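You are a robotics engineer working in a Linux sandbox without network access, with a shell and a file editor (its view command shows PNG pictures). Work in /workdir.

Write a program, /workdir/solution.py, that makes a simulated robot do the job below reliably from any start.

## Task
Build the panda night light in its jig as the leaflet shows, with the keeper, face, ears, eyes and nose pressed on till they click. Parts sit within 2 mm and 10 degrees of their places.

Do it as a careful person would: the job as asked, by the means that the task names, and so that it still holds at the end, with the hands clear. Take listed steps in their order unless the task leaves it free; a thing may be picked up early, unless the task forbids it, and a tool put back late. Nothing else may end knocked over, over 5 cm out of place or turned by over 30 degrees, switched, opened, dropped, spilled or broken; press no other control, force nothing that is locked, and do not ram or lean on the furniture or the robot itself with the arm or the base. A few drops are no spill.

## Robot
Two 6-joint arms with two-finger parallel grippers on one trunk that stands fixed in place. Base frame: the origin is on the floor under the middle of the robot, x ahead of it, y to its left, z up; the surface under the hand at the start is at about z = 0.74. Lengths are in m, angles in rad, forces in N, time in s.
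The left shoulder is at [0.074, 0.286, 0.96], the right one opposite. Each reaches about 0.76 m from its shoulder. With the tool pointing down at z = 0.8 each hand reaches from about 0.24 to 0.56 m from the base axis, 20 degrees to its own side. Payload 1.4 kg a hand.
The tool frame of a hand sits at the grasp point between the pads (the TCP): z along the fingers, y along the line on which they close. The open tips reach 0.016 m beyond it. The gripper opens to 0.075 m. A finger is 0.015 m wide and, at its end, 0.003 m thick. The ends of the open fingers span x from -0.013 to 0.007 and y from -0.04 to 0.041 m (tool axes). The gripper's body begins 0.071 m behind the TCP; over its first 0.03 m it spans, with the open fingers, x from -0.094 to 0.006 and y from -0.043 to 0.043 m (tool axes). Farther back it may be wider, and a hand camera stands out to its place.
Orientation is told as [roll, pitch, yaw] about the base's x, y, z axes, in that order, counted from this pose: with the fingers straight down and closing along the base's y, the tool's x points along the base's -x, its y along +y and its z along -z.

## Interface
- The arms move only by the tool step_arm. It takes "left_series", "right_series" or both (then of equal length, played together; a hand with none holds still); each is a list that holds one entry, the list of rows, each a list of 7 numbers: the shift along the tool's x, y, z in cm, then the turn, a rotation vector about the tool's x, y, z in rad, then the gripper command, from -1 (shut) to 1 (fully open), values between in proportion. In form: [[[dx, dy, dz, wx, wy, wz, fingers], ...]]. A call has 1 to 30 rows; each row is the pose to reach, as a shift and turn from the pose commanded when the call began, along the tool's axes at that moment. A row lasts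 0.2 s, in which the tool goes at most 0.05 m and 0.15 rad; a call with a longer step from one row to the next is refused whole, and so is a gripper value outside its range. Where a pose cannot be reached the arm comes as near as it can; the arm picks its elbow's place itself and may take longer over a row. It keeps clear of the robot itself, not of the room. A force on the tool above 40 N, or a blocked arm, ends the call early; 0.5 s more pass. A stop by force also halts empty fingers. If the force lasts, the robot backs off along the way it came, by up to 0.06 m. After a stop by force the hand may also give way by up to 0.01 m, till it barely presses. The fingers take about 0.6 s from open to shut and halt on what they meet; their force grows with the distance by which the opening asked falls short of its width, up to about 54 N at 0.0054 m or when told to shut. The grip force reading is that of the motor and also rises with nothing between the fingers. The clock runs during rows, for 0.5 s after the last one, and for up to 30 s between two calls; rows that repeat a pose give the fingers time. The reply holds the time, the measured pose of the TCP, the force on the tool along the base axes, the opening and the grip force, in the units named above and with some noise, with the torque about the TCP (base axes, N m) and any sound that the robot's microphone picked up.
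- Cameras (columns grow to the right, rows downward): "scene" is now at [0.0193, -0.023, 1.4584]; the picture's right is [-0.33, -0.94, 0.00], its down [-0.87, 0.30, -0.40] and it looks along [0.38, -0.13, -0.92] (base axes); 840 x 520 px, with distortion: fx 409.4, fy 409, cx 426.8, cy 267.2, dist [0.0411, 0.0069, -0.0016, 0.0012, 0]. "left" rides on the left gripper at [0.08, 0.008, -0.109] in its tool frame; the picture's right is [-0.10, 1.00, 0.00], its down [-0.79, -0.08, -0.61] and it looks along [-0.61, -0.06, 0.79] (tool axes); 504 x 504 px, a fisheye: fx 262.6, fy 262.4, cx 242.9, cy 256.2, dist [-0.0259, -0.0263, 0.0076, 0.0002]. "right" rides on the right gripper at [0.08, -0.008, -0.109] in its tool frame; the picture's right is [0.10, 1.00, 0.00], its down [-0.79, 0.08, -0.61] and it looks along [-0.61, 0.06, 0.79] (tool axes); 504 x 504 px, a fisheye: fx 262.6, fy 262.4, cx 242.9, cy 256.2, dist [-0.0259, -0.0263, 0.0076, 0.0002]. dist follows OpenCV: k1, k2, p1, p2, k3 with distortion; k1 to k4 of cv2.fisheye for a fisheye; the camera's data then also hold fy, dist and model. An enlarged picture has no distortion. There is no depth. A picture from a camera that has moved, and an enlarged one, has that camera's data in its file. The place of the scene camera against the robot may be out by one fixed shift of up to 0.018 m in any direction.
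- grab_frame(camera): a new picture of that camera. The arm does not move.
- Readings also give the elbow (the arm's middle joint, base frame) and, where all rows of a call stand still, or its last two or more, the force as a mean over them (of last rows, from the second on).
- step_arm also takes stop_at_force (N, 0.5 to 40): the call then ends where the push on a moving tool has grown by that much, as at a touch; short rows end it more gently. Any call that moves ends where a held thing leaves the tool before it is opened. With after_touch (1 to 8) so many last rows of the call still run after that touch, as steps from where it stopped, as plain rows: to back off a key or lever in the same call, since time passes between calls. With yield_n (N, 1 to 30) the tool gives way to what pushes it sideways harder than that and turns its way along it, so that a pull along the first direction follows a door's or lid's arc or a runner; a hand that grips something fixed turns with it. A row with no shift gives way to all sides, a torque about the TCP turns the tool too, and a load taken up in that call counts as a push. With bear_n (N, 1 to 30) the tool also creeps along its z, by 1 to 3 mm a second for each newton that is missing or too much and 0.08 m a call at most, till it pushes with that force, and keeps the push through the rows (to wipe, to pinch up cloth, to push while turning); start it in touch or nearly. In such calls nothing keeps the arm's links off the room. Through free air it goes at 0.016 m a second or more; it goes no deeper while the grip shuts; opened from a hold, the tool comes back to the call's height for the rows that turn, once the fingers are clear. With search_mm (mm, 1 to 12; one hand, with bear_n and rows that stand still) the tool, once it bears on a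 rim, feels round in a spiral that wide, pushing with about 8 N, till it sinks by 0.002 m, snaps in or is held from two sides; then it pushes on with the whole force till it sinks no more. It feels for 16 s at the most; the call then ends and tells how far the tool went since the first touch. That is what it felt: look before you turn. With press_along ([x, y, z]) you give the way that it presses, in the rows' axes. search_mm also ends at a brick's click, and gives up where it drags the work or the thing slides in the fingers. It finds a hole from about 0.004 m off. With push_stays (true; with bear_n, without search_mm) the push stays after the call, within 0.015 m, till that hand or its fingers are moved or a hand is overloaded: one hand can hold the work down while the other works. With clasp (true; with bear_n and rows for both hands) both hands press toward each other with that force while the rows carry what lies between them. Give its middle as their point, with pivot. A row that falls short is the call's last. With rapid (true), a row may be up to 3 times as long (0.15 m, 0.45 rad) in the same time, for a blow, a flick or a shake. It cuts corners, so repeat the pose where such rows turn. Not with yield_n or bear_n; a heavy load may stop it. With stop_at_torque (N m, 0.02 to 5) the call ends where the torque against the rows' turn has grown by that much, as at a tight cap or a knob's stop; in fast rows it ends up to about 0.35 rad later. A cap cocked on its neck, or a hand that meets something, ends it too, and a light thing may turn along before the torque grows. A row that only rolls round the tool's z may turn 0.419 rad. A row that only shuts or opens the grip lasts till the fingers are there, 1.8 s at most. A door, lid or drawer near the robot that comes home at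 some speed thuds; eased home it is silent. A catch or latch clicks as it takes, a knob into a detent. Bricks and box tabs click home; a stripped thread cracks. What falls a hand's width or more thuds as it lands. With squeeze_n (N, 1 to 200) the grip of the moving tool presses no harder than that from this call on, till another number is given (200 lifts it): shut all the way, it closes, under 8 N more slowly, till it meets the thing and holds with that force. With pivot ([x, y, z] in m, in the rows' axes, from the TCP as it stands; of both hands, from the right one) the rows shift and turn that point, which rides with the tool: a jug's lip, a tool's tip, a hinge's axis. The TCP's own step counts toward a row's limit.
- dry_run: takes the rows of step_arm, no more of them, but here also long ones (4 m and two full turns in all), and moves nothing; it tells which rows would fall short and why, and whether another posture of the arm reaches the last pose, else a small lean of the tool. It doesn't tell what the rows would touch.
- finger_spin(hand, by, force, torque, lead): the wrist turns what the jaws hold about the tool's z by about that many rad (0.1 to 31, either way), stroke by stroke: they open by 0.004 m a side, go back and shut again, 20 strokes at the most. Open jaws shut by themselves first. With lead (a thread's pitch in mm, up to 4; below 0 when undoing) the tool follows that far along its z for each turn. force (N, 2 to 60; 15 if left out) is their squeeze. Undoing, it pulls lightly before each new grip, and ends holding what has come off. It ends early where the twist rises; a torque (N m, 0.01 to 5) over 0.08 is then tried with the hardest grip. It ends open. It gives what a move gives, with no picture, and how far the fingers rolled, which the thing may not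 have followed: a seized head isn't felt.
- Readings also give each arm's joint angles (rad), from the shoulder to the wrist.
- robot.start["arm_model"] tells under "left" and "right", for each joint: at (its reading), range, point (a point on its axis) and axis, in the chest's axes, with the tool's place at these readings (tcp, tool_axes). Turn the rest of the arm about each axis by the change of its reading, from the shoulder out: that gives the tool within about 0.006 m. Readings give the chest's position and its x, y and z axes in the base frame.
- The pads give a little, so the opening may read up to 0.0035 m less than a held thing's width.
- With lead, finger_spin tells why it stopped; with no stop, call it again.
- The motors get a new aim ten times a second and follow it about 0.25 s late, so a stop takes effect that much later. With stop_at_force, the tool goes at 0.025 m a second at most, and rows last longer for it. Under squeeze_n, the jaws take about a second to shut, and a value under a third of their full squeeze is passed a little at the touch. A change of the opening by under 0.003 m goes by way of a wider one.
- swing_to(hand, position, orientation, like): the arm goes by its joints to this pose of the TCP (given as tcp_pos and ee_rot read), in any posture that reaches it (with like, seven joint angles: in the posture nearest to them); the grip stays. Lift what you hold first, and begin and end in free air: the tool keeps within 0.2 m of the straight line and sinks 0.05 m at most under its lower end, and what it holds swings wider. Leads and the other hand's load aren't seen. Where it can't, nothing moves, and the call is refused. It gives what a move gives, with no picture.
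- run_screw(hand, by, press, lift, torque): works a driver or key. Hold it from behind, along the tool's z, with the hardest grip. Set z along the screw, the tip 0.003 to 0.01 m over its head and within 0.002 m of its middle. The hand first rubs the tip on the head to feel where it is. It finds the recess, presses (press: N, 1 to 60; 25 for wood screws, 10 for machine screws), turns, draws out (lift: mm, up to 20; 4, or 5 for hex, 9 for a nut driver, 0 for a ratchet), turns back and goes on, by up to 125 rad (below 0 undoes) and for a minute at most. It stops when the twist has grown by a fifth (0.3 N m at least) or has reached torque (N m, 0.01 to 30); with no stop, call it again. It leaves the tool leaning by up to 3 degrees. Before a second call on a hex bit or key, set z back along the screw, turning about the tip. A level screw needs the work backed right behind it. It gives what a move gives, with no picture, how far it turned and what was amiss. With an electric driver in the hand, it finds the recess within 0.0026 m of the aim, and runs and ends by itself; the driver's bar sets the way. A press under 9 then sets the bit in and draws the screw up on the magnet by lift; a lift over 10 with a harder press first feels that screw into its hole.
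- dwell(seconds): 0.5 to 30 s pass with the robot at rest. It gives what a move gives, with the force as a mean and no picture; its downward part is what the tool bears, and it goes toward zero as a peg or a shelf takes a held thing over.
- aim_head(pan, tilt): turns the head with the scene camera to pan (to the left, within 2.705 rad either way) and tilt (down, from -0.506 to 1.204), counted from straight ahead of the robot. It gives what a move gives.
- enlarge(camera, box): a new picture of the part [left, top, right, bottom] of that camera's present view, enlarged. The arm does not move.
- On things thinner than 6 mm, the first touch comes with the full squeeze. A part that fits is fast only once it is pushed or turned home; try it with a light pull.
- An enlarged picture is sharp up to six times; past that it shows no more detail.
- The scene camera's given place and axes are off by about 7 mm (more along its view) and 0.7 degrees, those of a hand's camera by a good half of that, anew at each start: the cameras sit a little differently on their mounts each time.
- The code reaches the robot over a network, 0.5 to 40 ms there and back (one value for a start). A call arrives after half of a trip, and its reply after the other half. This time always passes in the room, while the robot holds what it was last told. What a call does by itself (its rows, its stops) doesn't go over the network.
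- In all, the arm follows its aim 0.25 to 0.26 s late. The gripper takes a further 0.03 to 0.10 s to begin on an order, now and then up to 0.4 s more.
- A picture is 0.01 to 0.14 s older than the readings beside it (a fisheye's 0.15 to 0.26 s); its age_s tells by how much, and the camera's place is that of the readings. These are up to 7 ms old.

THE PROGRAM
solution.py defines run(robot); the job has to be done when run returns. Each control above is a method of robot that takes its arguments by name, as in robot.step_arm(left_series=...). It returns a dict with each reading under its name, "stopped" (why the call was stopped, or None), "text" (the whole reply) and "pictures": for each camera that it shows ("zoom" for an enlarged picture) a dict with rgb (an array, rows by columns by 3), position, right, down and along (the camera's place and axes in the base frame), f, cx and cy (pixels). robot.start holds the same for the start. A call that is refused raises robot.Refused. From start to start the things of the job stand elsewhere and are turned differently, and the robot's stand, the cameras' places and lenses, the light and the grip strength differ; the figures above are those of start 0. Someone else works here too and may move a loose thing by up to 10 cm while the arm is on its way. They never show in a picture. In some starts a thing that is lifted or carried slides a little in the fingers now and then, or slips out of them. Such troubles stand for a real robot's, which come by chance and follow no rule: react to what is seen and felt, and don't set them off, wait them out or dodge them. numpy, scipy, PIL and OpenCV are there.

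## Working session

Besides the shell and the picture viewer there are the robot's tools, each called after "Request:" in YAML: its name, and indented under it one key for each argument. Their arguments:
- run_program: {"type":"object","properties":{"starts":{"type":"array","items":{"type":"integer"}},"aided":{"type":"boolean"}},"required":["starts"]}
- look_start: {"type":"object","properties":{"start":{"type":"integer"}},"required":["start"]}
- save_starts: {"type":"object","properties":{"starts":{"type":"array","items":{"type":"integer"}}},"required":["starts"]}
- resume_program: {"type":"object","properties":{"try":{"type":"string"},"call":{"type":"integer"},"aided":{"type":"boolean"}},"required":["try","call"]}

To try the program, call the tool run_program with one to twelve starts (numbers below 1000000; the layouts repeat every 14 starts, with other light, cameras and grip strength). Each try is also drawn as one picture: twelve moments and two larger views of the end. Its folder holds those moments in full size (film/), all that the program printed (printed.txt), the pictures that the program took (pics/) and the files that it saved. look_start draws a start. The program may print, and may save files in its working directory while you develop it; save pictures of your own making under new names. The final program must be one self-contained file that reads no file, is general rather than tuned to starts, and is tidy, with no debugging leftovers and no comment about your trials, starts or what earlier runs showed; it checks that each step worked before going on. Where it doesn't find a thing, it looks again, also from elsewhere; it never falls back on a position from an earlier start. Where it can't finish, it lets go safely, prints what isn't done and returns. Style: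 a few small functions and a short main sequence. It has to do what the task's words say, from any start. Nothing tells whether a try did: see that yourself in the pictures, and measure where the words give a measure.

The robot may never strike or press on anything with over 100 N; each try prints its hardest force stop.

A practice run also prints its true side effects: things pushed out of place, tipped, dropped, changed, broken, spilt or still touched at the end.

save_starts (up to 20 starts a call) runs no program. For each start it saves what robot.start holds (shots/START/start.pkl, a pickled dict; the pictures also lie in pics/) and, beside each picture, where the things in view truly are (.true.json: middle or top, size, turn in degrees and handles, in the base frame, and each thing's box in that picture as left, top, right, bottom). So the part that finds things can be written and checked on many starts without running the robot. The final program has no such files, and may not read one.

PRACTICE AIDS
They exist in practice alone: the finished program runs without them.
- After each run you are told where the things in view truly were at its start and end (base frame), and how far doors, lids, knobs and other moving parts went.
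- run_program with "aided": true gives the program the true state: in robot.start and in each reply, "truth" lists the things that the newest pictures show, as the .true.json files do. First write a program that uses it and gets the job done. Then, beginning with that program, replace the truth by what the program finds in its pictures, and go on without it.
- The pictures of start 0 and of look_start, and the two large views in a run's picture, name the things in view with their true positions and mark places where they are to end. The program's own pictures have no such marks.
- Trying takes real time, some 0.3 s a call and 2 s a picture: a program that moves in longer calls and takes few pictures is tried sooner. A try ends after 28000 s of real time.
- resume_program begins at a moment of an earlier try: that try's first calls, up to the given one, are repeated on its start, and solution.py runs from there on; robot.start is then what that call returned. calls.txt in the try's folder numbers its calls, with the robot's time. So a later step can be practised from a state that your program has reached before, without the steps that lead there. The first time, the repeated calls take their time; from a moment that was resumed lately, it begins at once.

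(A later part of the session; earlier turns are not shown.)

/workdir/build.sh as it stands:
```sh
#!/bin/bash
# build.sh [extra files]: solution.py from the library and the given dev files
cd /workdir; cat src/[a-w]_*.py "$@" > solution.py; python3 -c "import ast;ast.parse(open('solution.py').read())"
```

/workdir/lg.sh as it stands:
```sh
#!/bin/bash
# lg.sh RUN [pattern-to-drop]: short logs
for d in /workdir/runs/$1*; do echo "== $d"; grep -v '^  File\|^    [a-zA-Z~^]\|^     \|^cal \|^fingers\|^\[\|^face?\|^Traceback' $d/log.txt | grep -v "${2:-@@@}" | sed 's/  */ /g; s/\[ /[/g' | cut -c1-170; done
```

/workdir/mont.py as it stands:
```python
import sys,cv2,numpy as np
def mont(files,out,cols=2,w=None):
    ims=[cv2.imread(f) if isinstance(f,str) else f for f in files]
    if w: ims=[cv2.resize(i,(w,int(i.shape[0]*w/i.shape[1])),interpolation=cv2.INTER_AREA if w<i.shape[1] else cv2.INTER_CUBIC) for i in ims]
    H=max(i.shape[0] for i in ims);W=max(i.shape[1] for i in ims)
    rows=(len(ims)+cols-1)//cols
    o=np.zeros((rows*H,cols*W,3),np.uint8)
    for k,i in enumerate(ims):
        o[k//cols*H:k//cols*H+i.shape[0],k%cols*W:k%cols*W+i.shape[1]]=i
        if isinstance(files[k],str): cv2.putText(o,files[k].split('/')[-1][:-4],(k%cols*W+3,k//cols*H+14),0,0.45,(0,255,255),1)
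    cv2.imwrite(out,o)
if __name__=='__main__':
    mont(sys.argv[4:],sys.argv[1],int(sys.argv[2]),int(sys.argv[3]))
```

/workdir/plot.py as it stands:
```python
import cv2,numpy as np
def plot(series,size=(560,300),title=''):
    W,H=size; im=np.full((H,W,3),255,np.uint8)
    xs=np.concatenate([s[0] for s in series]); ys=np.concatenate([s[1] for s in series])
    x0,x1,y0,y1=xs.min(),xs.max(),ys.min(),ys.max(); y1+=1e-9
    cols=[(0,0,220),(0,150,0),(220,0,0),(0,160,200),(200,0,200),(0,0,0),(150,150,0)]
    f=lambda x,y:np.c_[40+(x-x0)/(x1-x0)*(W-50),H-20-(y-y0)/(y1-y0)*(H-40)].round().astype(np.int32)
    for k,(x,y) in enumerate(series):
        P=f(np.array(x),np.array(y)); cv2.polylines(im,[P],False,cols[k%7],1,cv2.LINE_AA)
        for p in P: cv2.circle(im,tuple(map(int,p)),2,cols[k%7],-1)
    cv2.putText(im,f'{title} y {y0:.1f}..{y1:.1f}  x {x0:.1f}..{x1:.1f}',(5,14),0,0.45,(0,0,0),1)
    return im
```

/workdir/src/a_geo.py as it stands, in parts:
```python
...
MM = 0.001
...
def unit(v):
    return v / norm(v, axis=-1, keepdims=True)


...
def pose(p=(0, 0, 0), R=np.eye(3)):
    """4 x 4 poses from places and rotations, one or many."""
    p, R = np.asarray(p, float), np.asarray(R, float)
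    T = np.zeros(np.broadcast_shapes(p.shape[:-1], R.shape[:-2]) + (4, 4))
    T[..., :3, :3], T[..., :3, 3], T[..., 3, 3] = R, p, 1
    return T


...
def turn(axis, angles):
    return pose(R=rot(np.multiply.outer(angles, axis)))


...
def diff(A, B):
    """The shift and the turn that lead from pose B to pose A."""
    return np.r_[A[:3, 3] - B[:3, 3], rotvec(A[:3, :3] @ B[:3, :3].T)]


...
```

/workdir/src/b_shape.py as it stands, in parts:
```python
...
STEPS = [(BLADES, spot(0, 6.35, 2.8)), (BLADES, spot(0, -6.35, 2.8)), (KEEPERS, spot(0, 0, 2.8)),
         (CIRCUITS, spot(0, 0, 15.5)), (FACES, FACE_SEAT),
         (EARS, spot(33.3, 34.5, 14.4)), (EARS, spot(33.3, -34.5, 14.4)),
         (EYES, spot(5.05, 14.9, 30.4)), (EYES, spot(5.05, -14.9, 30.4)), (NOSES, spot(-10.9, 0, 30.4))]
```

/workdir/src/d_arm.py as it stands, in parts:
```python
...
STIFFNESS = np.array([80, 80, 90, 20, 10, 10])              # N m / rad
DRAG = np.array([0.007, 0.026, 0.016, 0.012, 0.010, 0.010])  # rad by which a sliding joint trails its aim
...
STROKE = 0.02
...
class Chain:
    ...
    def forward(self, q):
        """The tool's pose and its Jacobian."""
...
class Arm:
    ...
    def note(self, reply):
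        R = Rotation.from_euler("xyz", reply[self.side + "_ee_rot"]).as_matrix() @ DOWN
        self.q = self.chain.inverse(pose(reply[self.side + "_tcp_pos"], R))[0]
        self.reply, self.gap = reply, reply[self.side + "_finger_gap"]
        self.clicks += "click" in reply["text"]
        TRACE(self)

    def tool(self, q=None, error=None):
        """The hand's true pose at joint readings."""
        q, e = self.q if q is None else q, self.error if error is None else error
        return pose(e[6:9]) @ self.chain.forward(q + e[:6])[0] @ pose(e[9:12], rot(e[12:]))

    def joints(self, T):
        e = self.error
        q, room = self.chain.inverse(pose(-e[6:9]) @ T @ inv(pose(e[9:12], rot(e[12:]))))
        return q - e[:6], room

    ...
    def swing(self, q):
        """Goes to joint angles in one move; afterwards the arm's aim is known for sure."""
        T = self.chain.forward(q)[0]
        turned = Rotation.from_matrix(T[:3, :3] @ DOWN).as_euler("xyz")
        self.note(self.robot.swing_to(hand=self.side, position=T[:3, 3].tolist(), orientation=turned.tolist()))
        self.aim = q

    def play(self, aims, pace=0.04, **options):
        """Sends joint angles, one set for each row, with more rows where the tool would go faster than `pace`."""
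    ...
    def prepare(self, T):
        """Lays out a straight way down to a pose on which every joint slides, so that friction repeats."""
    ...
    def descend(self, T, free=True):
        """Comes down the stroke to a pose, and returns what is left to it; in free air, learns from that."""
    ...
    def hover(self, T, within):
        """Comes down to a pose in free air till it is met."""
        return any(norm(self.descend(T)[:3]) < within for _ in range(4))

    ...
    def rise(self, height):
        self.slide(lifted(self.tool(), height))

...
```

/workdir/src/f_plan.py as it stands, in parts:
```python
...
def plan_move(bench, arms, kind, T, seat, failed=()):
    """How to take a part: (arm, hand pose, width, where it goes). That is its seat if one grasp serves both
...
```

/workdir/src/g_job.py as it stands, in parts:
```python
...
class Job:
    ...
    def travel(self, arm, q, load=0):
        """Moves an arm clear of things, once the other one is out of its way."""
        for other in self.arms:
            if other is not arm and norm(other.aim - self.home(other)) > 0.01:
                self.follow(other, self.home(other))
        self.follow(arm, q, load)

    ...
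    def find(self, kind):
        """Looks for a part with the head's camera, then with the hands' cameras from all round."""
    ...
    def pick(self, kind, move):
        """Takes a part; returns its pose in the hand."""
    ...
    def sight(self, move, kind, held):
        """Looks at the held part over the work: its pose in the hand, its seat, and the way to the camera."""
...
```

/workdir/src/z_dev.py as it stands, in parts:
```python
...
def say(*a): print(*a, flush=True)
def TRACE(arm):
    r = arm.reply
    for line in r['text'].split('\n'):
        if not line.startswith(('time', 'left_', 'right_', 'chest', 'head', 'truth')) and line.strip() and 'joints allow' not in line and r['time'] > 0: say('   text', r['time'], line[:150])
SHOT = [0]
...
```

```bash
cd /workdir; ./lg.sh 020 | head -120
```

```text
== /workdir/runs/020_start5
jig 0.7838475786208974 [440.39 -49.49 779.86 -0.24 -0.32 -0.61]
seen white[10, -107]4000 black[-124, 189]72 gold[8, 96]74 gold[8, 134]84 black[-124, 135]143 pink[-126, -194]147 black[-60, 78]177 black[-113, -150]199 black[-42, -38]252
seen white[10, -107]4000 black[-124, 189]72 gold[8, 96]74 gold[8, 134]84 black[-124, 135]143 pink[-126, -194]147 black[-60, 78]171 black[-113, -150]194 black[-52, -69]240
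inspect left blade [0.61] [6.95 135.27 -1.18] tilt 0
PLAN blade 4.4 left True lean [14.97 15. ] grip [0.04 -0. 18.86] 0.0058 endtilt 0 t 99.4
 pick 0.62 [-0.84 -2.22 -0.05 -0.02 -0.02 1.79] 0.0218
 gap 0.0048 0.0058 26.3
 sight [0.76 0.6 0.71] held [-0.21 0.32 -0. 0.28 -1.39 0.1 ] seat [0.51 -1.16 2.35] part [-0.92 1.31 19.79 0.02 -1.02 -0.12] 0.5
 sight [0.74 0.52 0.74] held [-0.83 0.14 -0.47 0.59 -0.03 0.13] seat [-0.79 -0.34 -0.39] part [0.16 1.92 20.27 -0.45 -0.22 -0.2 ] 5.6
 sight [0.9 0.54 0.74] held [0.87 0.04 0.59 -0.17 0.94 0.2 ] seat [0.14 -0.7 1.92] part [-0.28 -0.67 22.21 0.08 0.78 0.09] -0.3
 sight [0.55 0.56 0.67] held [-0.02 -0.1 0.15 0.32 0.49 0.12] seat [-0.93 0.42 -0.08] part [-0.25 0.38 6.46 0.03 0.74 -0.75] 2.5
 sight [0.87 0.6 0.71] held [-0.13 0.1 0.11 -0.09 -0.42 0.08] seat [-0.47 0.62 0.87] part [0.41 -0.87 23.21 0.08 -0.3 -0.63] -0.7
 sight [0.59 0.53 0.63] held [0.03 -0.07 0.02 0.27 0.06 0.11] seat [-1.99 0.22 -0.38] part [-0.39 0.4 7.5 -0.23 -0.28 -0.54] 1.1
 sight [0.88 0.59 0.66] held [-0.07 0.05 0.05 -0.29 -0.06 -0.05] seat [0.63 -0.58 2.32] part [-1.04 0.48 21.61 0.81 0. -0.32] -0.1
 sight [0.48 0.56 0.67] held [0.02 -0.09 0.12 0.11 0.21 0.16] seat [-1.16 0.24 0.43] part [-0.17 0.47 3.97 -0.5 0.35 -0.41] 2.3
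 sight [0.88 0.59 0.72] held [-0.13 0.08 0.04 -0.24 -0.19 0.06] seat [0.27 -0.72 2.55] part [1.01 0.32 23.19 -0.31 -0.15 -0.3 ] -0.6
 sight [0.5 0.52 0.64] held [-0.03 -0.05 0.11 0.17 -0.18 0.11] seat [-1.67 0.76 -1.06] part [-0.13 0.47 2.62 0.21 -0.07 0.27] 1.3
 sight [0.4 0.54 0.65] held [-0.14 -0.09 0.13 0.16 0.71 0.06] seat [-1.56 0.55 -0.04] part [-0.03 0.43 0.85 0.14 0.71 0.27] 1.3
seen white[11, -107]4000 black[-124, 189]72 gold[8, 96]74 black[-124, 135]144 pink[-126, -194]147 black[-60, 78]177 black[-113, -150]201 black[-42, -40]225 black[-40, 196
inspect left blade [0.56] [9.83 93.58 -1.79] tilt 0
PLAN blade 6.1 left True lean [14.98 15. ] grip [0.04 -0. 18.86] 0.0058 endtilt 0 t 214.9
 pick 0.68 [-1.26 3.83 0.97 0.05 -0.02 2.49] 0.0218
 gap 0.0049 0.0058 33.3
 sight [0.86 0.57 0.68] held [-0.09 0.56 0.27 -0.1 -0.46 -0.04] seat [0.11 0.05 1.78] part [-0.04 0.12 20.59 0.59 -0.47 -0.96] -0.4
 sight [0.89 0.55 0.68] held [0.02 0.04 0.18 0.29 2.26 0.24] seat [-0.67 0.26 -0.37] part [-0.41 1.81 18.92 -0.45 1.95 -0.3 ] 5.7
 sight [0.86 0.55 0.68] held [-0.03 -0.03 0.12 -0.17 0.69 0.1 ] seat [0.59 -0.32 2.32] part [-0.14 0.67 22.5 0.28 0.84 0.04] -0.2
 sight [0.34 0.51 0.7 ] held [-0.01 0.03 0.07 0.02 0.4 0.07] seat [-0.51 0.22 -0.47] part [-0.13 0.61 0.03 -0.81 0.18 -1. ] 8.7
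 sight [0.37 0.5 0.68] held [-0.03 -0.01 0.07 0.06 0.5 0.1 ] seat [-0.52 0.23 -0.47] part [-0.08 0.59 -0.03 -0.72 0.69 -0.83] 8.7
seen white[10, -107]4000 black[-124, 190]59 black[-124, 135]144 pink[-126, -194]147 black[-60, 78]178 black[-113, -151]184 black[-42, -41]209 black[-52, -69]230 black[-40
inspect left keeper [0.58] [-141.97 187.28 -34.79] tilt 0
TROUBLE no way to take the keeper
<run_path>.Trouble: no way to take the keeper
== /workdir/runs/020_start8
jig 0.7604967613552314 [403.65 -43.34 769.47 0.33 -0.54 -0.34]
seen white[-98, 33]4000 orange[-186, -43]44 gold[9, 97]53 gold[9, 134]70 pink[34, 195]148 black[-174, -233]151 black[-15, -183]188 black[-159, -303]199 black[79, -5]266 b
seen white[-98, 33]4000 black[-137, -72]40 orange[-186, -43]40 gold[9, 97]53 gold[9, 134]65 black[-173, -233]138 pink[34, 196]145 black[-15, -183]191 black[-159, -303]201
inspect left blade [0.66] [7.35 134.58 -0.55] tilt 0
PLAN blade 2.2 left True lean [7.5 7.5] grip [-0.48 0. 18.97] 0.0058 endtilt 0 t 97.8
 pick 0.75 [0.28 0.97 0.26 0.05 -0.01 0.31] 0.012799999999999999
 gap 0.0049 0.0058 28.6
 sight [0.78 0.69 0.76] held [-0.17 0.3 -0.02 0.47 0.36 0.01] seat [-1.28 -2.15 1.39] part [0.58 2.96 19.5 -0.23 0.24 -0.07] -0.3
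 sight [0.81 0.66 0.77] held [0.14 -0. 0.05 0.15 1.65 -0.03] seat [-1.18 -0.18 -0.46] part [-0.81 1.23 19.5 0.09 1.56 -0.16] 7.4
 sight [0.88 0.65 0.76] held [-0.1 -0.05 0.1 -0.1 -1.35 -0.14] seat [-1.05 -2.57 1.94] part [-0.19 -0.31 22.85 0.12 -1.16 0.22] 0.0
 sight [0.92 0.65 0.77] held [-0.01 -0.02 0.19 0.16 0.71 -0.05] seat [-0.69 -0.01 -0.44] part [-0.52 1.22 18.2 -0.23 0.46 -0.25] 5.1
 sight [0.89 0.67 0.76] held [-0.19 0.06 0.12 -0.04 -0.63 -0.04] seat [-1.26 -1.99 1.33] part [0.21 -0.32 23.68 -0.07 -0.63 -0.07] -1.2
 sight [0.91 0.64 0.75] held [0.05 -0.05 0.19 0.2 1.65 -0.02] seat [-1.32 -0.33 -0.36] part [-1.07 1.25 17.73 0.04 1.55 -0.04] 7.2
 sight [0.91 0.64 0.76] held [-0.18 -0.03 0.13 -0.08 -1.47 -0.02] seat [-1.43 -2.06 1.02] part [0.44 -1.06 23.44 0. -1.38 0.09] -0.3
 sight [0.9 0.64 0.75] held [-0. 0.01 0.14 0.11 1.37 -0.17] seat [-0.49 0.04 -0.31] part [-0.53 1.86 17.66 0.15 1.26 0.02] 6.9
 sight [0.89 0.65 0.76] held [-0.17 0.02 0.14 0.09 -1.48 -0.2 ] seat [-1.14 -2.45 0.97] part [0.04 -0.02 23.15 -0.11 -1.39 0.11] -0.9
 sight [0.92 0.65 0.77] held [0.04 -0.02 0.14 0.03 1.49 0.03] seat [-1.16 -0.47 -0.46] part [0.24 1.42 17.68 0.34 1.43 -0.04] 5.5
 sight [0.92 0.64 0.75] held [-0.25 0.07 0.09 -0.02 -1.5 -0.12] seat [-0.87 -2.16 1.55] part [0.07 0.2 21.63 0.16 -1.25 0.19] -0.4
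 sight [0.44 0.61 0.7 ] held [0.08 -0.05 0.13 -0.15 1.39 0.21] seat [-0.49 -0.12 -0.47] part [-0.2 -0.05 -0.31 0.28 1.53 -0.23] 7.2
 sight [0.42 0.61 0.69] held [-0.05 0.01 0.1 -0.04 0.29 0.13] seat [-0.51 -0.11 -0.45] part [-0.11 -0.05 -0.42 0.31 1.8 -0.37] 7.2
seen white[-98, 33]4000 orange[-186, -43]40 gold[9, 96]54 black[-173, -233]143 pink[34, 196]144 black[-15, -183]186 black[-159, -303]199 black[79, -5]274 black[37, -121]3
inspect left blade [0.6] [7.5 97.27 -0.08] tilt 0
PLAN blade 1.9 right True lean [0.05 0. ] grip [-4. -0. 19.] 0.01 endtilt 0 t 90.0
 pick 0.65 [4.71 1.54 0.3 -0.11 0.04 -0.99] 0.026000000000000002
 gap 0.0088 0.01 31.5
 sight [0.92 0.58 0.71] held [0.68 -0.01 0.45 -0.19 -1.01 0.09] seat [-0.63 2.08 -0.13] part [0.97 -1.92 22.72 1.02 0.17 -0.36] 2.4
 sight [0.49 0.58 0.67] held [-0.96 -0.16 -0.66 -0.23 1.16 0.03] seat [-0.94 0.19 -0.59] part [-0.22 1.64 -0.53 -1.81 0.58 0.35] 4.8
 sight [0.52 0.59 0.7 ] held [0.72 -0.12 0.51 -0.19 -0.52 0.01] seat [-0.96 0.18 -0.56] part [-0.1 0.93 -1.05 -1.25 0.8 0.32] 4.8
seen white[-98, 33]4000 orange[-186, -43]44 black[-173, -233]142 pink[34, 195]146 black[-15, -183]194 black[-159, -303]201 black[79, -5]269 black[37, -120]391 orange[87, 
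inspect left keeper [0.72] [91.64 209.88 -32.94] tilt 0
PLAN keeper 10.4 left True lean [0.12 0. ] grip [-1. 0. 18.9] 0.026000000000000002 endtilt 0 t 307.0
 pick 0.97 [-6.77 1.8 -0.67 -0.34 -0.05 -0.99] 0.031000000000000003
 gap 0.0253 0.026000000000000002 27.9
 sight [0.86 0.63 0.78] held [0.78 -0.06 0.74 0.05 3.67 0.2 ] seat [-1.67 -2.08 1.48] part [1.23 2.87 11.22 0.3 3.46 -0.16] -1.5
 sight [0.89 0.61 0.76] held [0.5 -0.02 0.07 -0.2 1.93 -0.08] seat [-1.4 0.09 -0.31] part [-0.76 -0.25 6.62 -0.1 1.97 -0.03] 5.4
 text 360.5 heard: snap
 press 10 [401.39 -42.41 788.37] [0.5, -0.4, 9.7]
 press 15 [401.7 -41.7 787.4] [1.6, -0.8, 18.2]
 press 20 [401.52 -40.68 786.26] [1.5, -0.6, 23.2]
 press 26 [400.33 -39.24 783.48] [-0.2, 0.2, 28.6]
 text 366.2 stops so far: 1
 text 366.2 stopped in row 4 (left hand): the arm was blocked (hand on something outside); the commanded pose is now the measured one
 text 366.9 stops so far: 1
TROUBLE the left arm stopped: stopped in row 4 (left hand): the arm was blocked (hand on something outside); the commanded pose is now the measured one
 text 368.9 stops so far: 1
 text 374.3 stops so far: 1
 text 377.8 stops so far: 1
 text 381.8 stops so far: 1
 text 385.7 stops so far: 1
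 text 389.6 stops so far: 1
 text 393.6 stops so far: 1
 text 394.7 stops so far: 1
 text 396.0 stops so far: 1
 text 397.8 stops so far: 1
 text 402.7 stops so far: 1
seen white[-98, 33]4000 orange[-186, -43]44 black[-173, -233]143 pink[34, 195]148 black[-15, -183]194 black[-159, -303]200 black[79, -5]267 black[36, -120]387 black[-130,
 text 411.8 stops so far: 1
inspect right keeper [0.] [-199.31 -56.92 -31.92] tilt 0
 text 423.6 stops so far: 1
 text 430.7 stops so far: 1
inspect left keeper [0.05] [-200.64 -31.05 -24.98] tilt 30
 text 441.4 stops so far: 1
seen white[-203, 233]4000 white[-168, -174]4000 orange[-194, -82]39 black[-39, -67]50 black[61, -25]181 black[-12, -201]203 pink[-181, 163]236 black[42, -137]507
 text 453.7 stops so far: 1
inspect left keeper [0.] [-179.71 -98.52 -23.71] tilt 66
 text 466.3 stops so far: 1
 text 468.0 stops so far: 1
 text 472.4 stops so far: 1
inspect right keeper [0.24] [-183.29 -84.6 -15.51] tilt 96
 text 482.1 stops so far: 1
seen black[107, 257]54 black[95, 256]58 black[-115, 131]106 black[-114, 180]142 black[-54, -72]828
 text 487.1 stops so far: 1
seen black[-49, -209]42 black[-72, -215]70 orange[-185, -146]249
 text 494.4 stops so far: 1
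inspect right keeper [0.69] [-179.9 -149.03 -19.11] tilt 91
PLAN keeper 42.3 right False lean [29.35 22.5 ] grip [-9.45 0. 12.74] 0.026000000000000002 endtilt 90 t 494.4
 text 504.3 stops so far: 1
 text 507.6 stops so far: 1
 text 511.0 stops so far: 1
 text 514.1 stops so far: 1
 pick 0.44 [-9.88 6.52 -0.39 -0.96 12.8 -6.67] 0.042
TROUBLE the keeper is not where it was
 text 516.5 stops so far: 1
 text 520.4 stops so far: 1
seen white[-98, 33]4000 orange[-186, -43]48 black[-160, -306]136 pink[34, 195]148 black[-175, -233]159 black[-15, -183]190 black[79, -5]269 black[37, -120]378 black[-130,
 text 529.5 stops so far: 1
```

```bash
cd /workdir && sed -i "s/'joints allow' not in line/'joints allow' not in line and 'so far' not in line/" src/z_dev.py; grep -v '^  File\|^cal\|^fing\|^seen\|^\[' runs/020_start9/log.txt | sed 's/  */ /g; s/\[ /[/g' | cut -c1-150 | head -64; ls runs/020_start5/pics | head -5
```

```text
jig 0.8022786299749017 [342.68 -5.21 771.82 0.07 0.39 0.15]
inspect left blade [0.62] [8.23 134.51 -1.37] tilt 11
PLAN blade 1.9 left True lean [11. 0.] grip [-4. 0. 19.] 0.01 endtilt 0 t 95.4
 down [1.68 -1.94 2.24 -0.56 -0.46 -0.08] [0. -8. -1. -4. -2. -1.]
 down [0.42 0.4 -0.42 0.24 -0.05 0.05] [0. 3. -2. 1. 4. 1.]
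 pick 0.55 [0.74 -0.68 0.88 -9.8 -4.99 5.25] 0.015
TROUBLE the blade is not where it was
inspect left blade [0.65] [7.84 134.38 -1.17] tilt 12
PLAN blade 2.1 left True lean [11.68 nan] grip [-1. 0. 19.] 0.0058 endtilt 0 t 124.9
 down [0.66 -1.14 1.1 -0. 0.09 -0.13] [2. 3. -10. 8. -1. -1.]
 down [-0.72 0.99 -1.3 -0.05 0.15 0.05] [-2. 0. 6. -5. -2. -2.]
 down [-0.33 0.58 0.29 0.09 0.03 0.37] [-1. -1. 1. 2. 0. 5.]
 pick 0.57 [2.25 1.1 -0.17 -10.47 -5.12 5.61] 0.0108
TROUBLE the blade is not where it was
inspect left blade [0.6] [8.37 134.45 -1.26] tilt 12
PLAN blade 2.5 left True lean [7.36 15. ] grip [-5.04 0. 18.86] 0.01 endtilt 0 t 158.5
 down [0.29 1.22 0.17 -0.11 -0.5 0.14] [-3. -8. 12. -12. 1. -0.]
 down [0.46 -1.12 0.47 -0.18 0.02 -0.13] [1. 2. -4. 2. -3. -1.]
 down [0.07 -0.23 1.16 0.04 0. 0.05] [1. -2. -2. 5. 1. 2.]
 pick 0.66 [-0.24 -2.47 -0.16 -4.28 -4.52 5.64] 0.017
 down [0.25 -0.48 0.47 -0.38 -0.13 -0.08] [-2. -1. 2. -5. -6. -3.]
 gap 0.009 0.01 32.4
 down [0.96 -1.22 1.96 -0.14 -0.38 -0.08] [1. -2. -6. 2. 4. 1.]
 down [-0.21 1.1 1.49 -0.13 0.16 0.01] [-2. -8. 9. -1. -3. -3.]
 down [-0.14 -0.93 1.02 -0.14 -0.11 -0.06] [2. -2. -1. 0. -0. 1.]
 down [-0.14 0.71 0.14 0.21 0.11 0.18] [-1. 3. -4. 6. 0. 2.]
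 sight [0.6 0.6 0.67] held [0.5 0.11 0.08 -0.22 2.15 -0.16] seat [0.18 -1.62 2.66] part [-1.02 0.13 19.55 1.69 0.2 0.23] 0.0
 down [1.31 -1.39 -6.8 -0.09 -0.07 -0.16] [0. 15. -2. -15. 1. -3.]
 sight [0.84 0.61 0.65] held [0.07 -0.28 0.05 0.21 2.22 -0.19] seat [-0.7 -1.28 1.05] part [-2.87 0.5 18.11 2.35 -0.01 0.13] 6.9
 down [-0.54 1.16 0.09 -0.03 0.03 -0.04] [-1. -7. 12. -6. -1. -1.]
 down [-0.88 -0.36 -0.73 0.13 -0.07 0.06] [3. 2. 1. -1. 2. 4.]
 down [-0.24 0.77 0.68 0.04 0.13 -0.13] [-1. -3. 3. 1. -1. -3.]
 down [0.05 -0.24 -0.33 0.14 0.03 0.03] [1. 4. -6. 4. 1. 1.]
 sight [0.76 0.61 0.68] held [-0.09 0.5 0.24 0.02 2.09 0.01] seat [0.23 -1.66 1.98] part [-0.69 -0.83 23.18 1.88 -0.14 -0.21] -0.7
 down [1.28 0.32 -7.06 -0.13 0.03 0.18] [-3. 11. 8. -20. -2. -1.]
 sight [0.67 0.59 0.63] held [-0.02 -0.14 0.1 0.29 0.5 0.09] seat [-0.18 -0.93 0.98] part [-2.46 -0.93 17.93 0.53 0.11 -0.25] 5.1
 down [0.06 0.25 0.17 0.01 -0.07 -0.18] [0. -2. 4. -2. 1. -3.]
 sight [0.71 0.61 0.66] held [-0.13 0.21 0.21 0.09 -0.71 -0.03] seat [0.22 -1.55 1.73] part [-1.1 -1.45 22.52 -0.75 0.14 0.17] -0.9
 down [0.79 -1.19 -6.82 -0.18 -0.06 0.23] [-1. 13. 2. -18. -1. 3.]
 sight [0.8 0.59 0.65] held [-0.1 0. 0.03 0.39 -1.46 0.04] seat [0.39 -1.11 1.06] part [-2.16 0.29 17.65 -1.3 0.36 -0.33] 5.8
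 down [0.88 -0.61 0.87 0.04 -0.06 0.19] [-1. 4. -12. 7. 1. 3.]
 down [0.4 0.18 0.6 -0.18 -0.02 -0.03] [-1. -4. 4. -3. -1. -2.]
 sight [0.78 0.61 0.69] held [-0.04 0.11 0.24 0.25 1.38 -0.02] seat [-0.22 -0.9 1.68] part [-0.89 -1.73 22.14 1.47 0.15 0.11] -0.4
 down [0.99 0.35 -6.85 0.2 0.25 0.21] [-3. 18. -4. -8. -1. 1.]
 sight [0.85 0.61 0.68] held [-0.11 -0.15 0.09 0.19 -0.34 -0.02] seat [-0.47 -1.57 0.8 ] part [-2.66 -0.55 17.49 -0.51 -0.11 -0.18] 6.8
 down [0.51 0.24 -1.79 -0.08 0.17 -0.06] [-2. 3. 1. -4. -3. -4.]
 down [-0.33 1.25 -0.32 0.14 -0.04 0.14] [-1. -3. 7. -3. 2. 2.]
 down [-0.35 -0.57 -0.02 0.13 -0.04 0.14] [2. 4. -6. 4. 1. 4.]
 sight [0.82 0.61 0.68] held [-0.08 0.13 0.18 -0.01 0.32 -0.03] seat [0.54 -1.44 1.89] part [-1.23 0.04 22.28 0.17 -0.01 -0.12] -0.3
 down [1.29 -2.03 -6.76 -0.2 0.27 0.07] [-2. 20. -11. -9. -6. -1.]
 sight [0.87 0.61 0.68] held [-0.1 -0.11 -0.06 0.21 -1.77 0.08] seat [-0.47 -1.22 0.89] part [-2.05 1.29 17.69 -1.71 -0.18 -0.25] 9.2
 down [0.85 0.27 -0.17 0.16 0.2 -0.02] [-2. 6. -10. 8. -1. -3.]
 sight [0.79 0.62 0.69] held [0.02 0.12 0.17 -0.06 1.65 -0.09] seat [0.31 -1.7 1.98] part [-1.51 -1.13 22.63 1.54 -0.28 0.1 ] -1.0
 down [0.7 -1.24 -6.62 -0.39 0.05 -0.04] [-1. 10. 7. -22. -5. -2.]
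 sight [0.84 0.61 0.66] held [-0.12 -0.05 -0.03 0.17 -1.52 0.16] seat [-0.44 -1.39 0.87] part [-1.69 0.44 17.76 -1.16 0.04 -0.19] 6.8
 down [-1.04 0.05 -0.88 -0.13 -0.05 -0.17] [2. -5. 13. -10. -0. -1.]
 down [-0.23 -0.34 0.22 -0.13 -0.1 0.05] [1. -3. 3. -3. -0. 2.]
 sight [0.85 0.6 0.64] held [0.03 0.04 0.15 -0.21 1.5 -0.06] seat [0.41 -1.44 2.39] part [-0.94 -0.54 22.07 1.74 -0.1 0.07] -1.3
 down [0.97 -1.34 -6.11 -0.27 0.21 0.18] [-2. 15. -4. -12. -6. 0.]
 sight [0.85 0.62 0.69] held [-0.11 -0.09 -0.03 0.29 -1.56 0.14] seat [-0.72 -1.39 0.9 ] part [-2.06 0.59 17.82 -1.51 -0.1 -0.35] 6.6
 down [0.06 -0.35 0.18 -0.01 -0. 0.01] [0. 1. -3. 2. -0. 1.]
 sight [0.84 0.62 0.69] held [0.01 0.08 0.15 -0.31 1.57 -0.04] seat [0.4 -1.32 2.29] part [-1.18 -0.54 22.58 1.4 -0.34 0.08] -1.5
 down [0.76 -0.34 -6.7 -0.14 0.29 0.11] [-3. 14. 1. -14. -5. -2.]
 sight [0.86 0.61 0.66] held [-0.13 -0.09 0.09 0.22 -0.82 0.13] seat [-0.58 -1.61 0.7 ] part [-1.68 -0.1 17.72 -0.78 -0.2 -0.29] 6.3
000_left.json
000_left.png
000_right.json
000_right.png
000_scene.json
```

```bash
cd /workdir && cat > src/x_exp.py <<'E'
import sys
def builtin(arm, width, force):
    down = arm.chain.forward(arm.aim)[0][:3, :3].T @ -Z
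    r = arm.robot.step_arm(**{arm.side + "_series": [[[0, 0, 0, 0, 0, 0, -1]] * 3]}, bear_n=force, search_mm=width, press_along=down.tolist())
    t = arm.reply['time']; arm.note(r); say('  took', r['time'] - t, r['stopped']); arm.swing(arm.q)
def wiggle(arm, force, radius):
    q, J = arm.q, arm.chain.forward(arm.q)[1]
    bend = J[2] * -force / STIFFNESS; base = q + bend + np.clip(bend, -DRAG, DRAG)
    k = np.arange(60); r = np.minimum(k / 48, (59 - k) / 11 + 0.3); a = k * 2 * np.pi / 6.3
    where = np.c_[np.cos(a), np.sin(a)] * r[:, None] * radius; way = np.c_[-np.sin(a), np.cos(a)]
    W = inv(J[:2, 3:5]); d = np.zeros((60, 6))
    d[:, 3:5] = where @ W.T + np.clip(2 * unit(way @ W.T), -1, 1) * DRAG[3:5] + way @ J[:2, 3:5] * 0.35 * force / STIFFNESS[3:5]
    for part in (d[:30], d[30:]):
        arm.play(base + part); say('  wig', (arm.tool()[:3, 3] - arm.tool(q)[:3, 3]) / MM)
    arm.play([base] * 2)
def run(robot):
    out = sys.stdout; sys.stdout = open('log.txt', 'w')
    try:
        job = Job(robot); kind, place = STEPS[0]; rng = np.random.default_rng(0)
        for _ in range(3):
            try:
                T = job.find(kind); T = pose(T[:3, 3]) @ turn(Z, 0)
                move = plan_move(job.bench, job.arms, kind, T, job.bench.jig @ place); held = job.pick(kind, move); break
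            except Trouble as e: say(e); move.arm.rise(.02)
        arm, seat = move.arm, move.end
        hand = lambda h, off=np.zeros(3): pose(Z * h + off) @ seat @ inv(held)
        arm.prepare(hand(kind.entry))
        job.travel(arm, arm.joints(hand(kind.entry + 0.005 + STROKE))[0], 0.02)
        for k in range(12):
            arm.hover(hand(kind.entry + 0.005), MM)
            if k % 2 == 0: held, seat, _ = job.sight(move, kind, held)
            a = k * 2.4; off = np.array([np.cos(a), np.sin(a), 0]) * 1.2 * MM
            left = arm.descend(hand(kind.entry - 0.004, off), free=False)
            say('TRY', k, 'builtin' if k % 2 else 'own', off / MM, left[:3] / MM)
            if k % 2: builtin(arm, 4, 8)
            else: wiggle(arm, 3, 3.5 * MM)
            h, there, ray = job.sight(move, kind, held)
            arm.rise(kind.entry - diff(arm.tool() @ h, there)[2] + 0.008)
    except Exception:
        traceback.print_exc(file=sys.stdout)
E
./build.sh src/z_dev.py src/x_exp.py; cat > t10.py <<'E'
from dv import *
ims=[]
for st in (5,8):
    fs=sorted(glob.glob(f'runs/020_start{st}/pics/*zoom*.png')); ims.append(cv2.imread(fs[1]))
mont(ims,'m.png',2,780)
E
python3 t10.py
```

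```text
(no output)
```

Request:
run_program:
  starts: [5,9]
  aided: true

```text
start 5: the program ran to its end; ended at 439 s after 144 calls; force stops 0; side effects: panda pin is still touched; picture: runs/021_start5/film.png
truly, at the start (base frame, m): green circuit board middle [0.365, 0.075, 0.766], turned -90.0 degrees; flat mains blade middle [0.445, 0.041, 0.766], turned -90.0 degrees; orange pin keeper middle [0.287, 0.139, 0.746], turned 95.0 degrees; white panda face middle [0.451, -0.164, 0.76], turned -105.0 degrees; black panda ear middle [0.273, -0.201, 0.748], turned 39.0 degrees; black panda ear middle [0.391, 0.139, 0.761], turned -179.0 degrees; panda eye middle [0.372, 0.023, 0.759], turned 180.0 degrees; panda eye middle [0.32, -0.204, 0.759], turned 38.0 degrees; pink panda nose middle [0.308, -0.248, 0.759], turned -148.0 degrees; night light back shell middle [0.441, -0.055, 0.783], turned -90.0 degrees; night light work board middle [0.4, -0.055, 0.759], turned -90.0 degrees; round white bulb middle [0.357, 0.245, 0.791], turned -90.0 degrees; pink outlet face middle [0.39, -0.365, 0.758], turned -90.0 degrees; pink outlet face middle [0.327, -0.43, 0.758], turned -90.0 degrees; black shade ring middle [0.36, 0.345, 0.758], turned -90.0 degrees; enamel lamp shade middle [0.475, 0.265, 0.763], turned -90.0 degrees
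truly, at the end (base frame, m): green circuit board middle [0.365, 0.075, 0.766], turned -90.0 degrees; flat mains blade middle [0.435, -0.049, 0.791], turned -90.0 degrees; orange pin keeper middle [0.287, 0.139, 0.746], turned 95.0 degrees; white panda face middle [0.451, -0.164, 0.76], turned -105.0 degrees; black panda ear middle [0.273, -0.201, 0.748], turned 39.0 degrees; black panda ear middle [0.391, 0.139, 0.761], turned -179.0 degrees; panda eye middle [0.372, 0.023, 0.759], turned 180.0 degrees; panda eye middle [0.32, -0.204, 0.759], turned 38.0 degrees; pink panda nose middle [0.308, -0.248, 0.759], turned -148.0 degrees; night light back shell middle [0.441, -0.055, 0.783], turned -89.0 degrees; night light work board middle [0.4, -0.055, 0.759], turned -90.0 degrees; night light leaflet middle [0.684, -0.032, 0.873], turned -91.0 degrees; pink outlet face middle [0.327, -0.43, 0.758], turned -90.0 degrees; round white bulb middle [0.357, 0.245, 0.791], turned -90.0 degrees; enamel lamp shade middle [0.475, 0.265, 0.763], turned -90.0 degrees; pink outlet face middle [0.39, -0.43, 0.758], turned -90.0 degrees

start 9: the program ran to its end; ended at 463 s after 139 calls; force stops 0; side effects: panda pin is still touched; picture: runs/021_start9/film.png
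truly, at the start (base frame, m): green circuit board middle [0.265, 0.125, 0.766], turned -90.0 degrees; flat mains blade middle [0.345, 0.129, 0.766], turned -90.0 degrees; flat mains blade middle [0.345, 0.091, 0.766], turned -90.0 degrees; orange pin keeper middle [0.391, 0.036, 0.758], turned 3.0 degrees; white panda face middle [0.214, -0.183, 0.76], turned 84.0 degrees; black panda ear middle [0.412, -0.088, 0.748], turned 127.0 degrees; black panda ear middle [0.338, -0.181, 0.761], turned -32.0 degrees; panda eye middle [0.364, -0.086, 0.759], turned 115.0 degrees; panda eye middle [0.205, 0.107, 0.759], turned 77.0 degrees; pink panda nose middle [0.282, -0.034, 0.759], turned 72.0 degrees; night light back shell middle [0.341, -0.005, 0.783], turned -90.0 degrees; night light work board middle [0.3, -0.005, 0.759], turned -90.0 degrees; round white bulb middle [0.257, 0.295, 0.791], turned -90.0 degrees; pink outlet face middle [0.29, -0.315, 0.758], turned -90.0 degrees; enamel lamp shade middle [0.375, 0.315, 0.763], turned -90.0 degrees; brass contact strip middle [0.35, -0.35, 0.761], turned -90.0 degrees
truly, at the end (base frame, m): green circuit board middle [0.265, 0.125, 0.766], turned -90.0 degrees; flat mains blade middle [0.336, 0.003, 0.796], turned -90.0 degrees; orange pin keeper middle [0.391, 0.036, 0.758], turned 3.0 degrees; white panda face middle [0.214, -0.183, 0.76], turned 84.0 degrees; black panda ear middle [0.412, -0.088, 0.748], turned 127.0 degrees; black panda ear middle [0.338, -0.181, 0.761], turned -32.0 degrees; panda eye middle [0.364, -0.086, 0.759], turned 115.0 degrees; panda eye middle [0.205, 0.107, 0.759], turned 77.0 degrees; pink panda nose middle [0.282, -0.034, 0.759], turned 72.0 degrees; night light back shell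 middle [0.34, -0.005, 0.782], turned -90.0 degrees; night light work board middle [0.3, -0.005, 0.759], turned -90.0 degrees; night light leaflet middle [0.584, 0.016, 0.873], turned -93.0 degrees; pink outlet face middle [0.227, -0.38, 0.758], turned -90.0 degrees; pink outlet face middle [0.29, -0.38, 0.758], turned -90.0 degrees; pink outlet face middle [0.29, -0.315, 0.758], turned -90.0 degrees; brass contact strip middle [0.35, -0.35, 0.761], turned -90.0 degrees
```

```bash
cd /workdir; ./lg.sh 021 '^seen' | sed 's/sight .*part/part/' | head -120
```

```text
== /workdir/runs/021_start5
jig 0.7830604872463145 [440.39 -49.49 779.85 -0.24 -0.32 -0.61]
inspect left blade [0.63] [8.35 135.35 -1.05] tilt 0
 pick 0.67 [-1.15 -2.15 0.06 0.09 0. -1.21] 0.0218
 gap 0.0048 0.0058 26.2
 part [-0.27 1.53 19.91 -0.1 -0.45 0.02] 0.2
TRY 0 own [1.2 0. 0. ] [0.5 -1.21 -5.58]
 wig [-0.62 0.55 -2.03]
 wig [-1.02 0.46 -2.01]
 part [1.4 1.4 20.2 -0.53 0.69 -0.06] 4.9
TRY 1 builtin [-0.88 0.81 0. ] [0.9 -0.86 -5.6 ]
 text 176.2 the left tool went since the first touch: [0.0004, -0.0022, -0.0181]
 text 176.2 stopped in row 3 (left hand): it sank and bears again, or is held from two sides; the commanded pose is now the measured one
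 took 6.0 stopped in row 3 (left hand): it sank and bears again, or is held from two sides; the commanded pose is now the measured one
 part [-1.13 -0.19 1.46 -1.31 0.24 0.13] 1.2
 part [-0.68 0.78 21.94 -0.3 0.25 0.24] -1.1
TRY 2 own [0.1 -1.2 0. ] [0.67 -1.26 -1. ]
 wig [-2.56 1.7 -11.54]
 wig [-3.05 1.7 -13.39]
 part [-2.01 0.38 4.21 0.66 0.41 0.42] -0.5
TRY 3 builtin [0.73 0.95 0. ] [1.17 -1.97 -4.86]
 text 233.2 the left tool went since the first touch: [0.0002, -0.0003, -0.0011]
 took 18.19999999999999 None
 part [2.56 0.48 19.47 -4.62 -10.32 1.33] 3.0
 part [-0.89 -0.72 23.92 0.64 0.38 -0.68] -0.5
TRY 4 own [-1.18 -0.21 0. ] [-0.09 -0.2 -5.18]
 wig [-0.2 0.17 -2.32]
 wig [-0.7 0.08 -2.38]
 part [1.21 -0.91 19.63 -0.47 -0.96 -0.33] 4.4
TRY 5 builtin [1.01 -0.64 0. ] [-0.17 -0.77 -5.01]
 text 289.6 the left tool went since the first touch: [0.0006, 0.0001, -0.0009]
 took 18.400000000000034 None
 part [5.07 -3.53 19.17 -7.88 -4.3 -0.37] 2.1
 part [1.43 -1.14 23.74 -0.73 -0.07 -0.16] -0.6
TRY 6 own [-0.31 1.16 0. ] [0.6 -1.21 -5.21]
 wig [-0.52 0.55 -2.23]
 wig [-0.92 0.56 -2.28]
 part [-0.53 2. 19.63 -0.06 -0.18 -0.01] 4.3
TRY 7 builtin [-0.55 -1.07 0. ] [0.7 -1.03 0.47]
 text 344.0 the left tool went since the first touch: [0.0001, -0.0003, -0.0004]
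 took 19.399999999999977 None
 part [-0.52 -0.02 1.19 -0.26 -0.9 -0.5 ] 2.6
 part [0.3 0.82 22.44 0.12 1.75 0.02] -0.5
TRY 8 own [1.13 0.41 0. ] [1.35 -0.94 -4.5 ]
 wig [-1.11 0.08 -2.31]
 wig [-1.21 0.28 -2.3 ]
 part [0.31 1.2 19.71 0.02 0.35 -0.55] 4.7
TRY 9 builtin [-1.11 0.46 0. ] [-0.33 0.78 -4.31]
 text 382.3 the left tool went since the first touch: [0.0001, -0.0001, -0.0179]
 text 382.3 stopped in row 3 (left hand): it sank and bears again, or is held from two sides; the commanded pose is now the measured one
 took 5.900000000000034 stopped in row 3 (left hand): it sank and bears again, or is held from two sides; the commanded pose is now the measured one
 part [-0.65 -0.02 1.01 -0.62 -0.66 0.58] 0.4
 part [-0.05 0.39 23.05 -0.64 0.41 0.25] -0.6
TRY 10 own [0.51 -1.09 0. ] [0.57 -0.89 -0.56]
 wig [-2.49 1.72 -10.44]
 wig [-2.98 1.62 -11.91]
 part [-1.57 0.52 4.4 0.39 0.96 -0.24] 0.7
TRY 11 builtin [0.36 1.15 0. ] [0.36 0.26 -4.79]
 text 435.5 the left tool went since the first touch: [0.0001, -0.0002, -0.0004]
 took 19.899999999999977 None
 part [-0.16 -0.06 0.83 -0.55 -1.72 -0.82] 2.6
== /workdir/runs/021_start9
jig 0.8003647859670128 [342.51 -5.24 771.88 -0.04 0.45 0.13]
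inspect left blade [0.51] [9.41 133.84 -1.63] tilt 0
 pick 0.66 [1.63 1.86 0.77 0.1 0.15 -0.67] 0.026000000000000002
 gap 0.0091 0.01 27.5
 part [-0.31 0.75 22.26 -0.23 0.47 0.08] 3.3
TRY 0 own [1.2 0. 0. ] [0.4 -0.85 -0.01]
 wig [-0.47 -0.89 -6.04]
 wig [-1.07 0.42 -6.71]
 part [-0.37 -0.38 6.96 -1.73 0.36 0.92] 2.2
TRY 1 builtin [-0.88 0.81 0. ] [-0.29 -1.14 -3.15]
 text 180.9 the left tool went since the first touch: [0.0007, 0.0, -0.0001]
 took 17.30000000000001 None
 part [-0.89 1.17 17.46 -0.54 1. 0.29] 1.1
 part [-0.38 -1.52 22.66 -0.48 0.21 0.41] 0.7
TRY 2 own [0.1 -1.2 0. ] [-0.02 -0.33 -2.74]
 wig [0.1 -0.29 -6.51]
 wig [-0.09 0.22 -8.32]
 part [-0.6 -1.19 8.34 -0.06 0.03 0.27] 2.1
TRY 3 builtin [0.73 0.95 0. ] [0.63 -0.22 -2.75]
 text 235.2 the left tool went since the first touch: [0.0006, 0.0, -0.0001]
 took 17.399999999999977 None
 part [-0.59 0.99 17.26 -0.02 0.86 0.07] 1.5
 part [-0.67 0.2 24.27 0.13 0.02 0.07] 2.1
TRY 4 own [-1.18 -0.21 0. ] [-0.11 0.31 -3.52]
 wig [0.32 0.11 -0.11]
 wig [-0.39 0.1 -0.03]
 part [-2.04 -1.53 16.99 0.21 0.01 -0.13] 5.6
TRY 5 builtin [1.01 -0.64 0. ] [-0.05 -0.16 1.64]
 text 286.4 the left tool went since the first touch: [0.0001, -0.0002, -0.0002]
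 took 18.399999999999977 None
 part [-0.58 -1.06 -1.18 -0.02 0.08 0.39] 1.4
 part [-0.9 -0.73 23.52 -0.52 0.01 0.09] 1.8
TRY 6 own [-0.31 1.16 0. ] [0.39 -1.19 -3.2 ]
 wig [0.02 -0.09 -0.2 ]
 wig [-0.29 0.1 -0.12]
 part [-1.37 1.59 16.76 0.06 -0.01 -0.14] 4.6
TRY 7 builtin [-0.55 -1.07 0. ] [-0.93 -0.8 -0.33]
 text 356.1 the left tool went since the first touch: [0.0003, -0.0001, -0.0002]
 took 18.30000000000001 None
 part [-1.02 -1.1 -1.42 0. 0.26 -0.12] 1.8
 part [-0.41 -1.86 22.83 0.85 0.94 -0.25] 2.3
TRY 8 own [1.13 0.41 0. ] [-0.34 -0.19 -3. ]
 wig [0.54 0.42 -0.11]
 wig [-0.4 0. -0.12]
 part [0.18 0.4 16.82 0.01 -0.22 0.03] 5.0
TRY 9 builtin [-1.11 0.46 0. ] [0.35 -0.21 -3.03]
 text 410.3 the left tool went since the first touch: [0.0008, 0.0, -0.0001]
 took 16.900000000000034 None
 part [-2.28 0.14 16.79 -0.11 0.74 -0.07] 1.7
 part [-1.05 -0.22 23.54 -0.19 -0.08 0.09] 1.7
TRY 10 own [0.51 -1.09 0. ] [-0.1 -0.82 0.65]
 wig [-0.08 -0.69 -5.09]
 wig [-0.68 -0.08 -7.52]
 part [-0.77 -1.24 5.28 -2.38 0.04 0.37] 1.4
TRY 11 builtin [0.36 1.15 0. ] [-0.2 -1.21 -2.96]
 text 460.9 the left tool went since the first touch: [0.0007, 0.0, -0.0001]
 took 17.19999999999999 None
 part [-0.02 2.19 16.64 -1.03 0.15 -0.05] 2.3
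```

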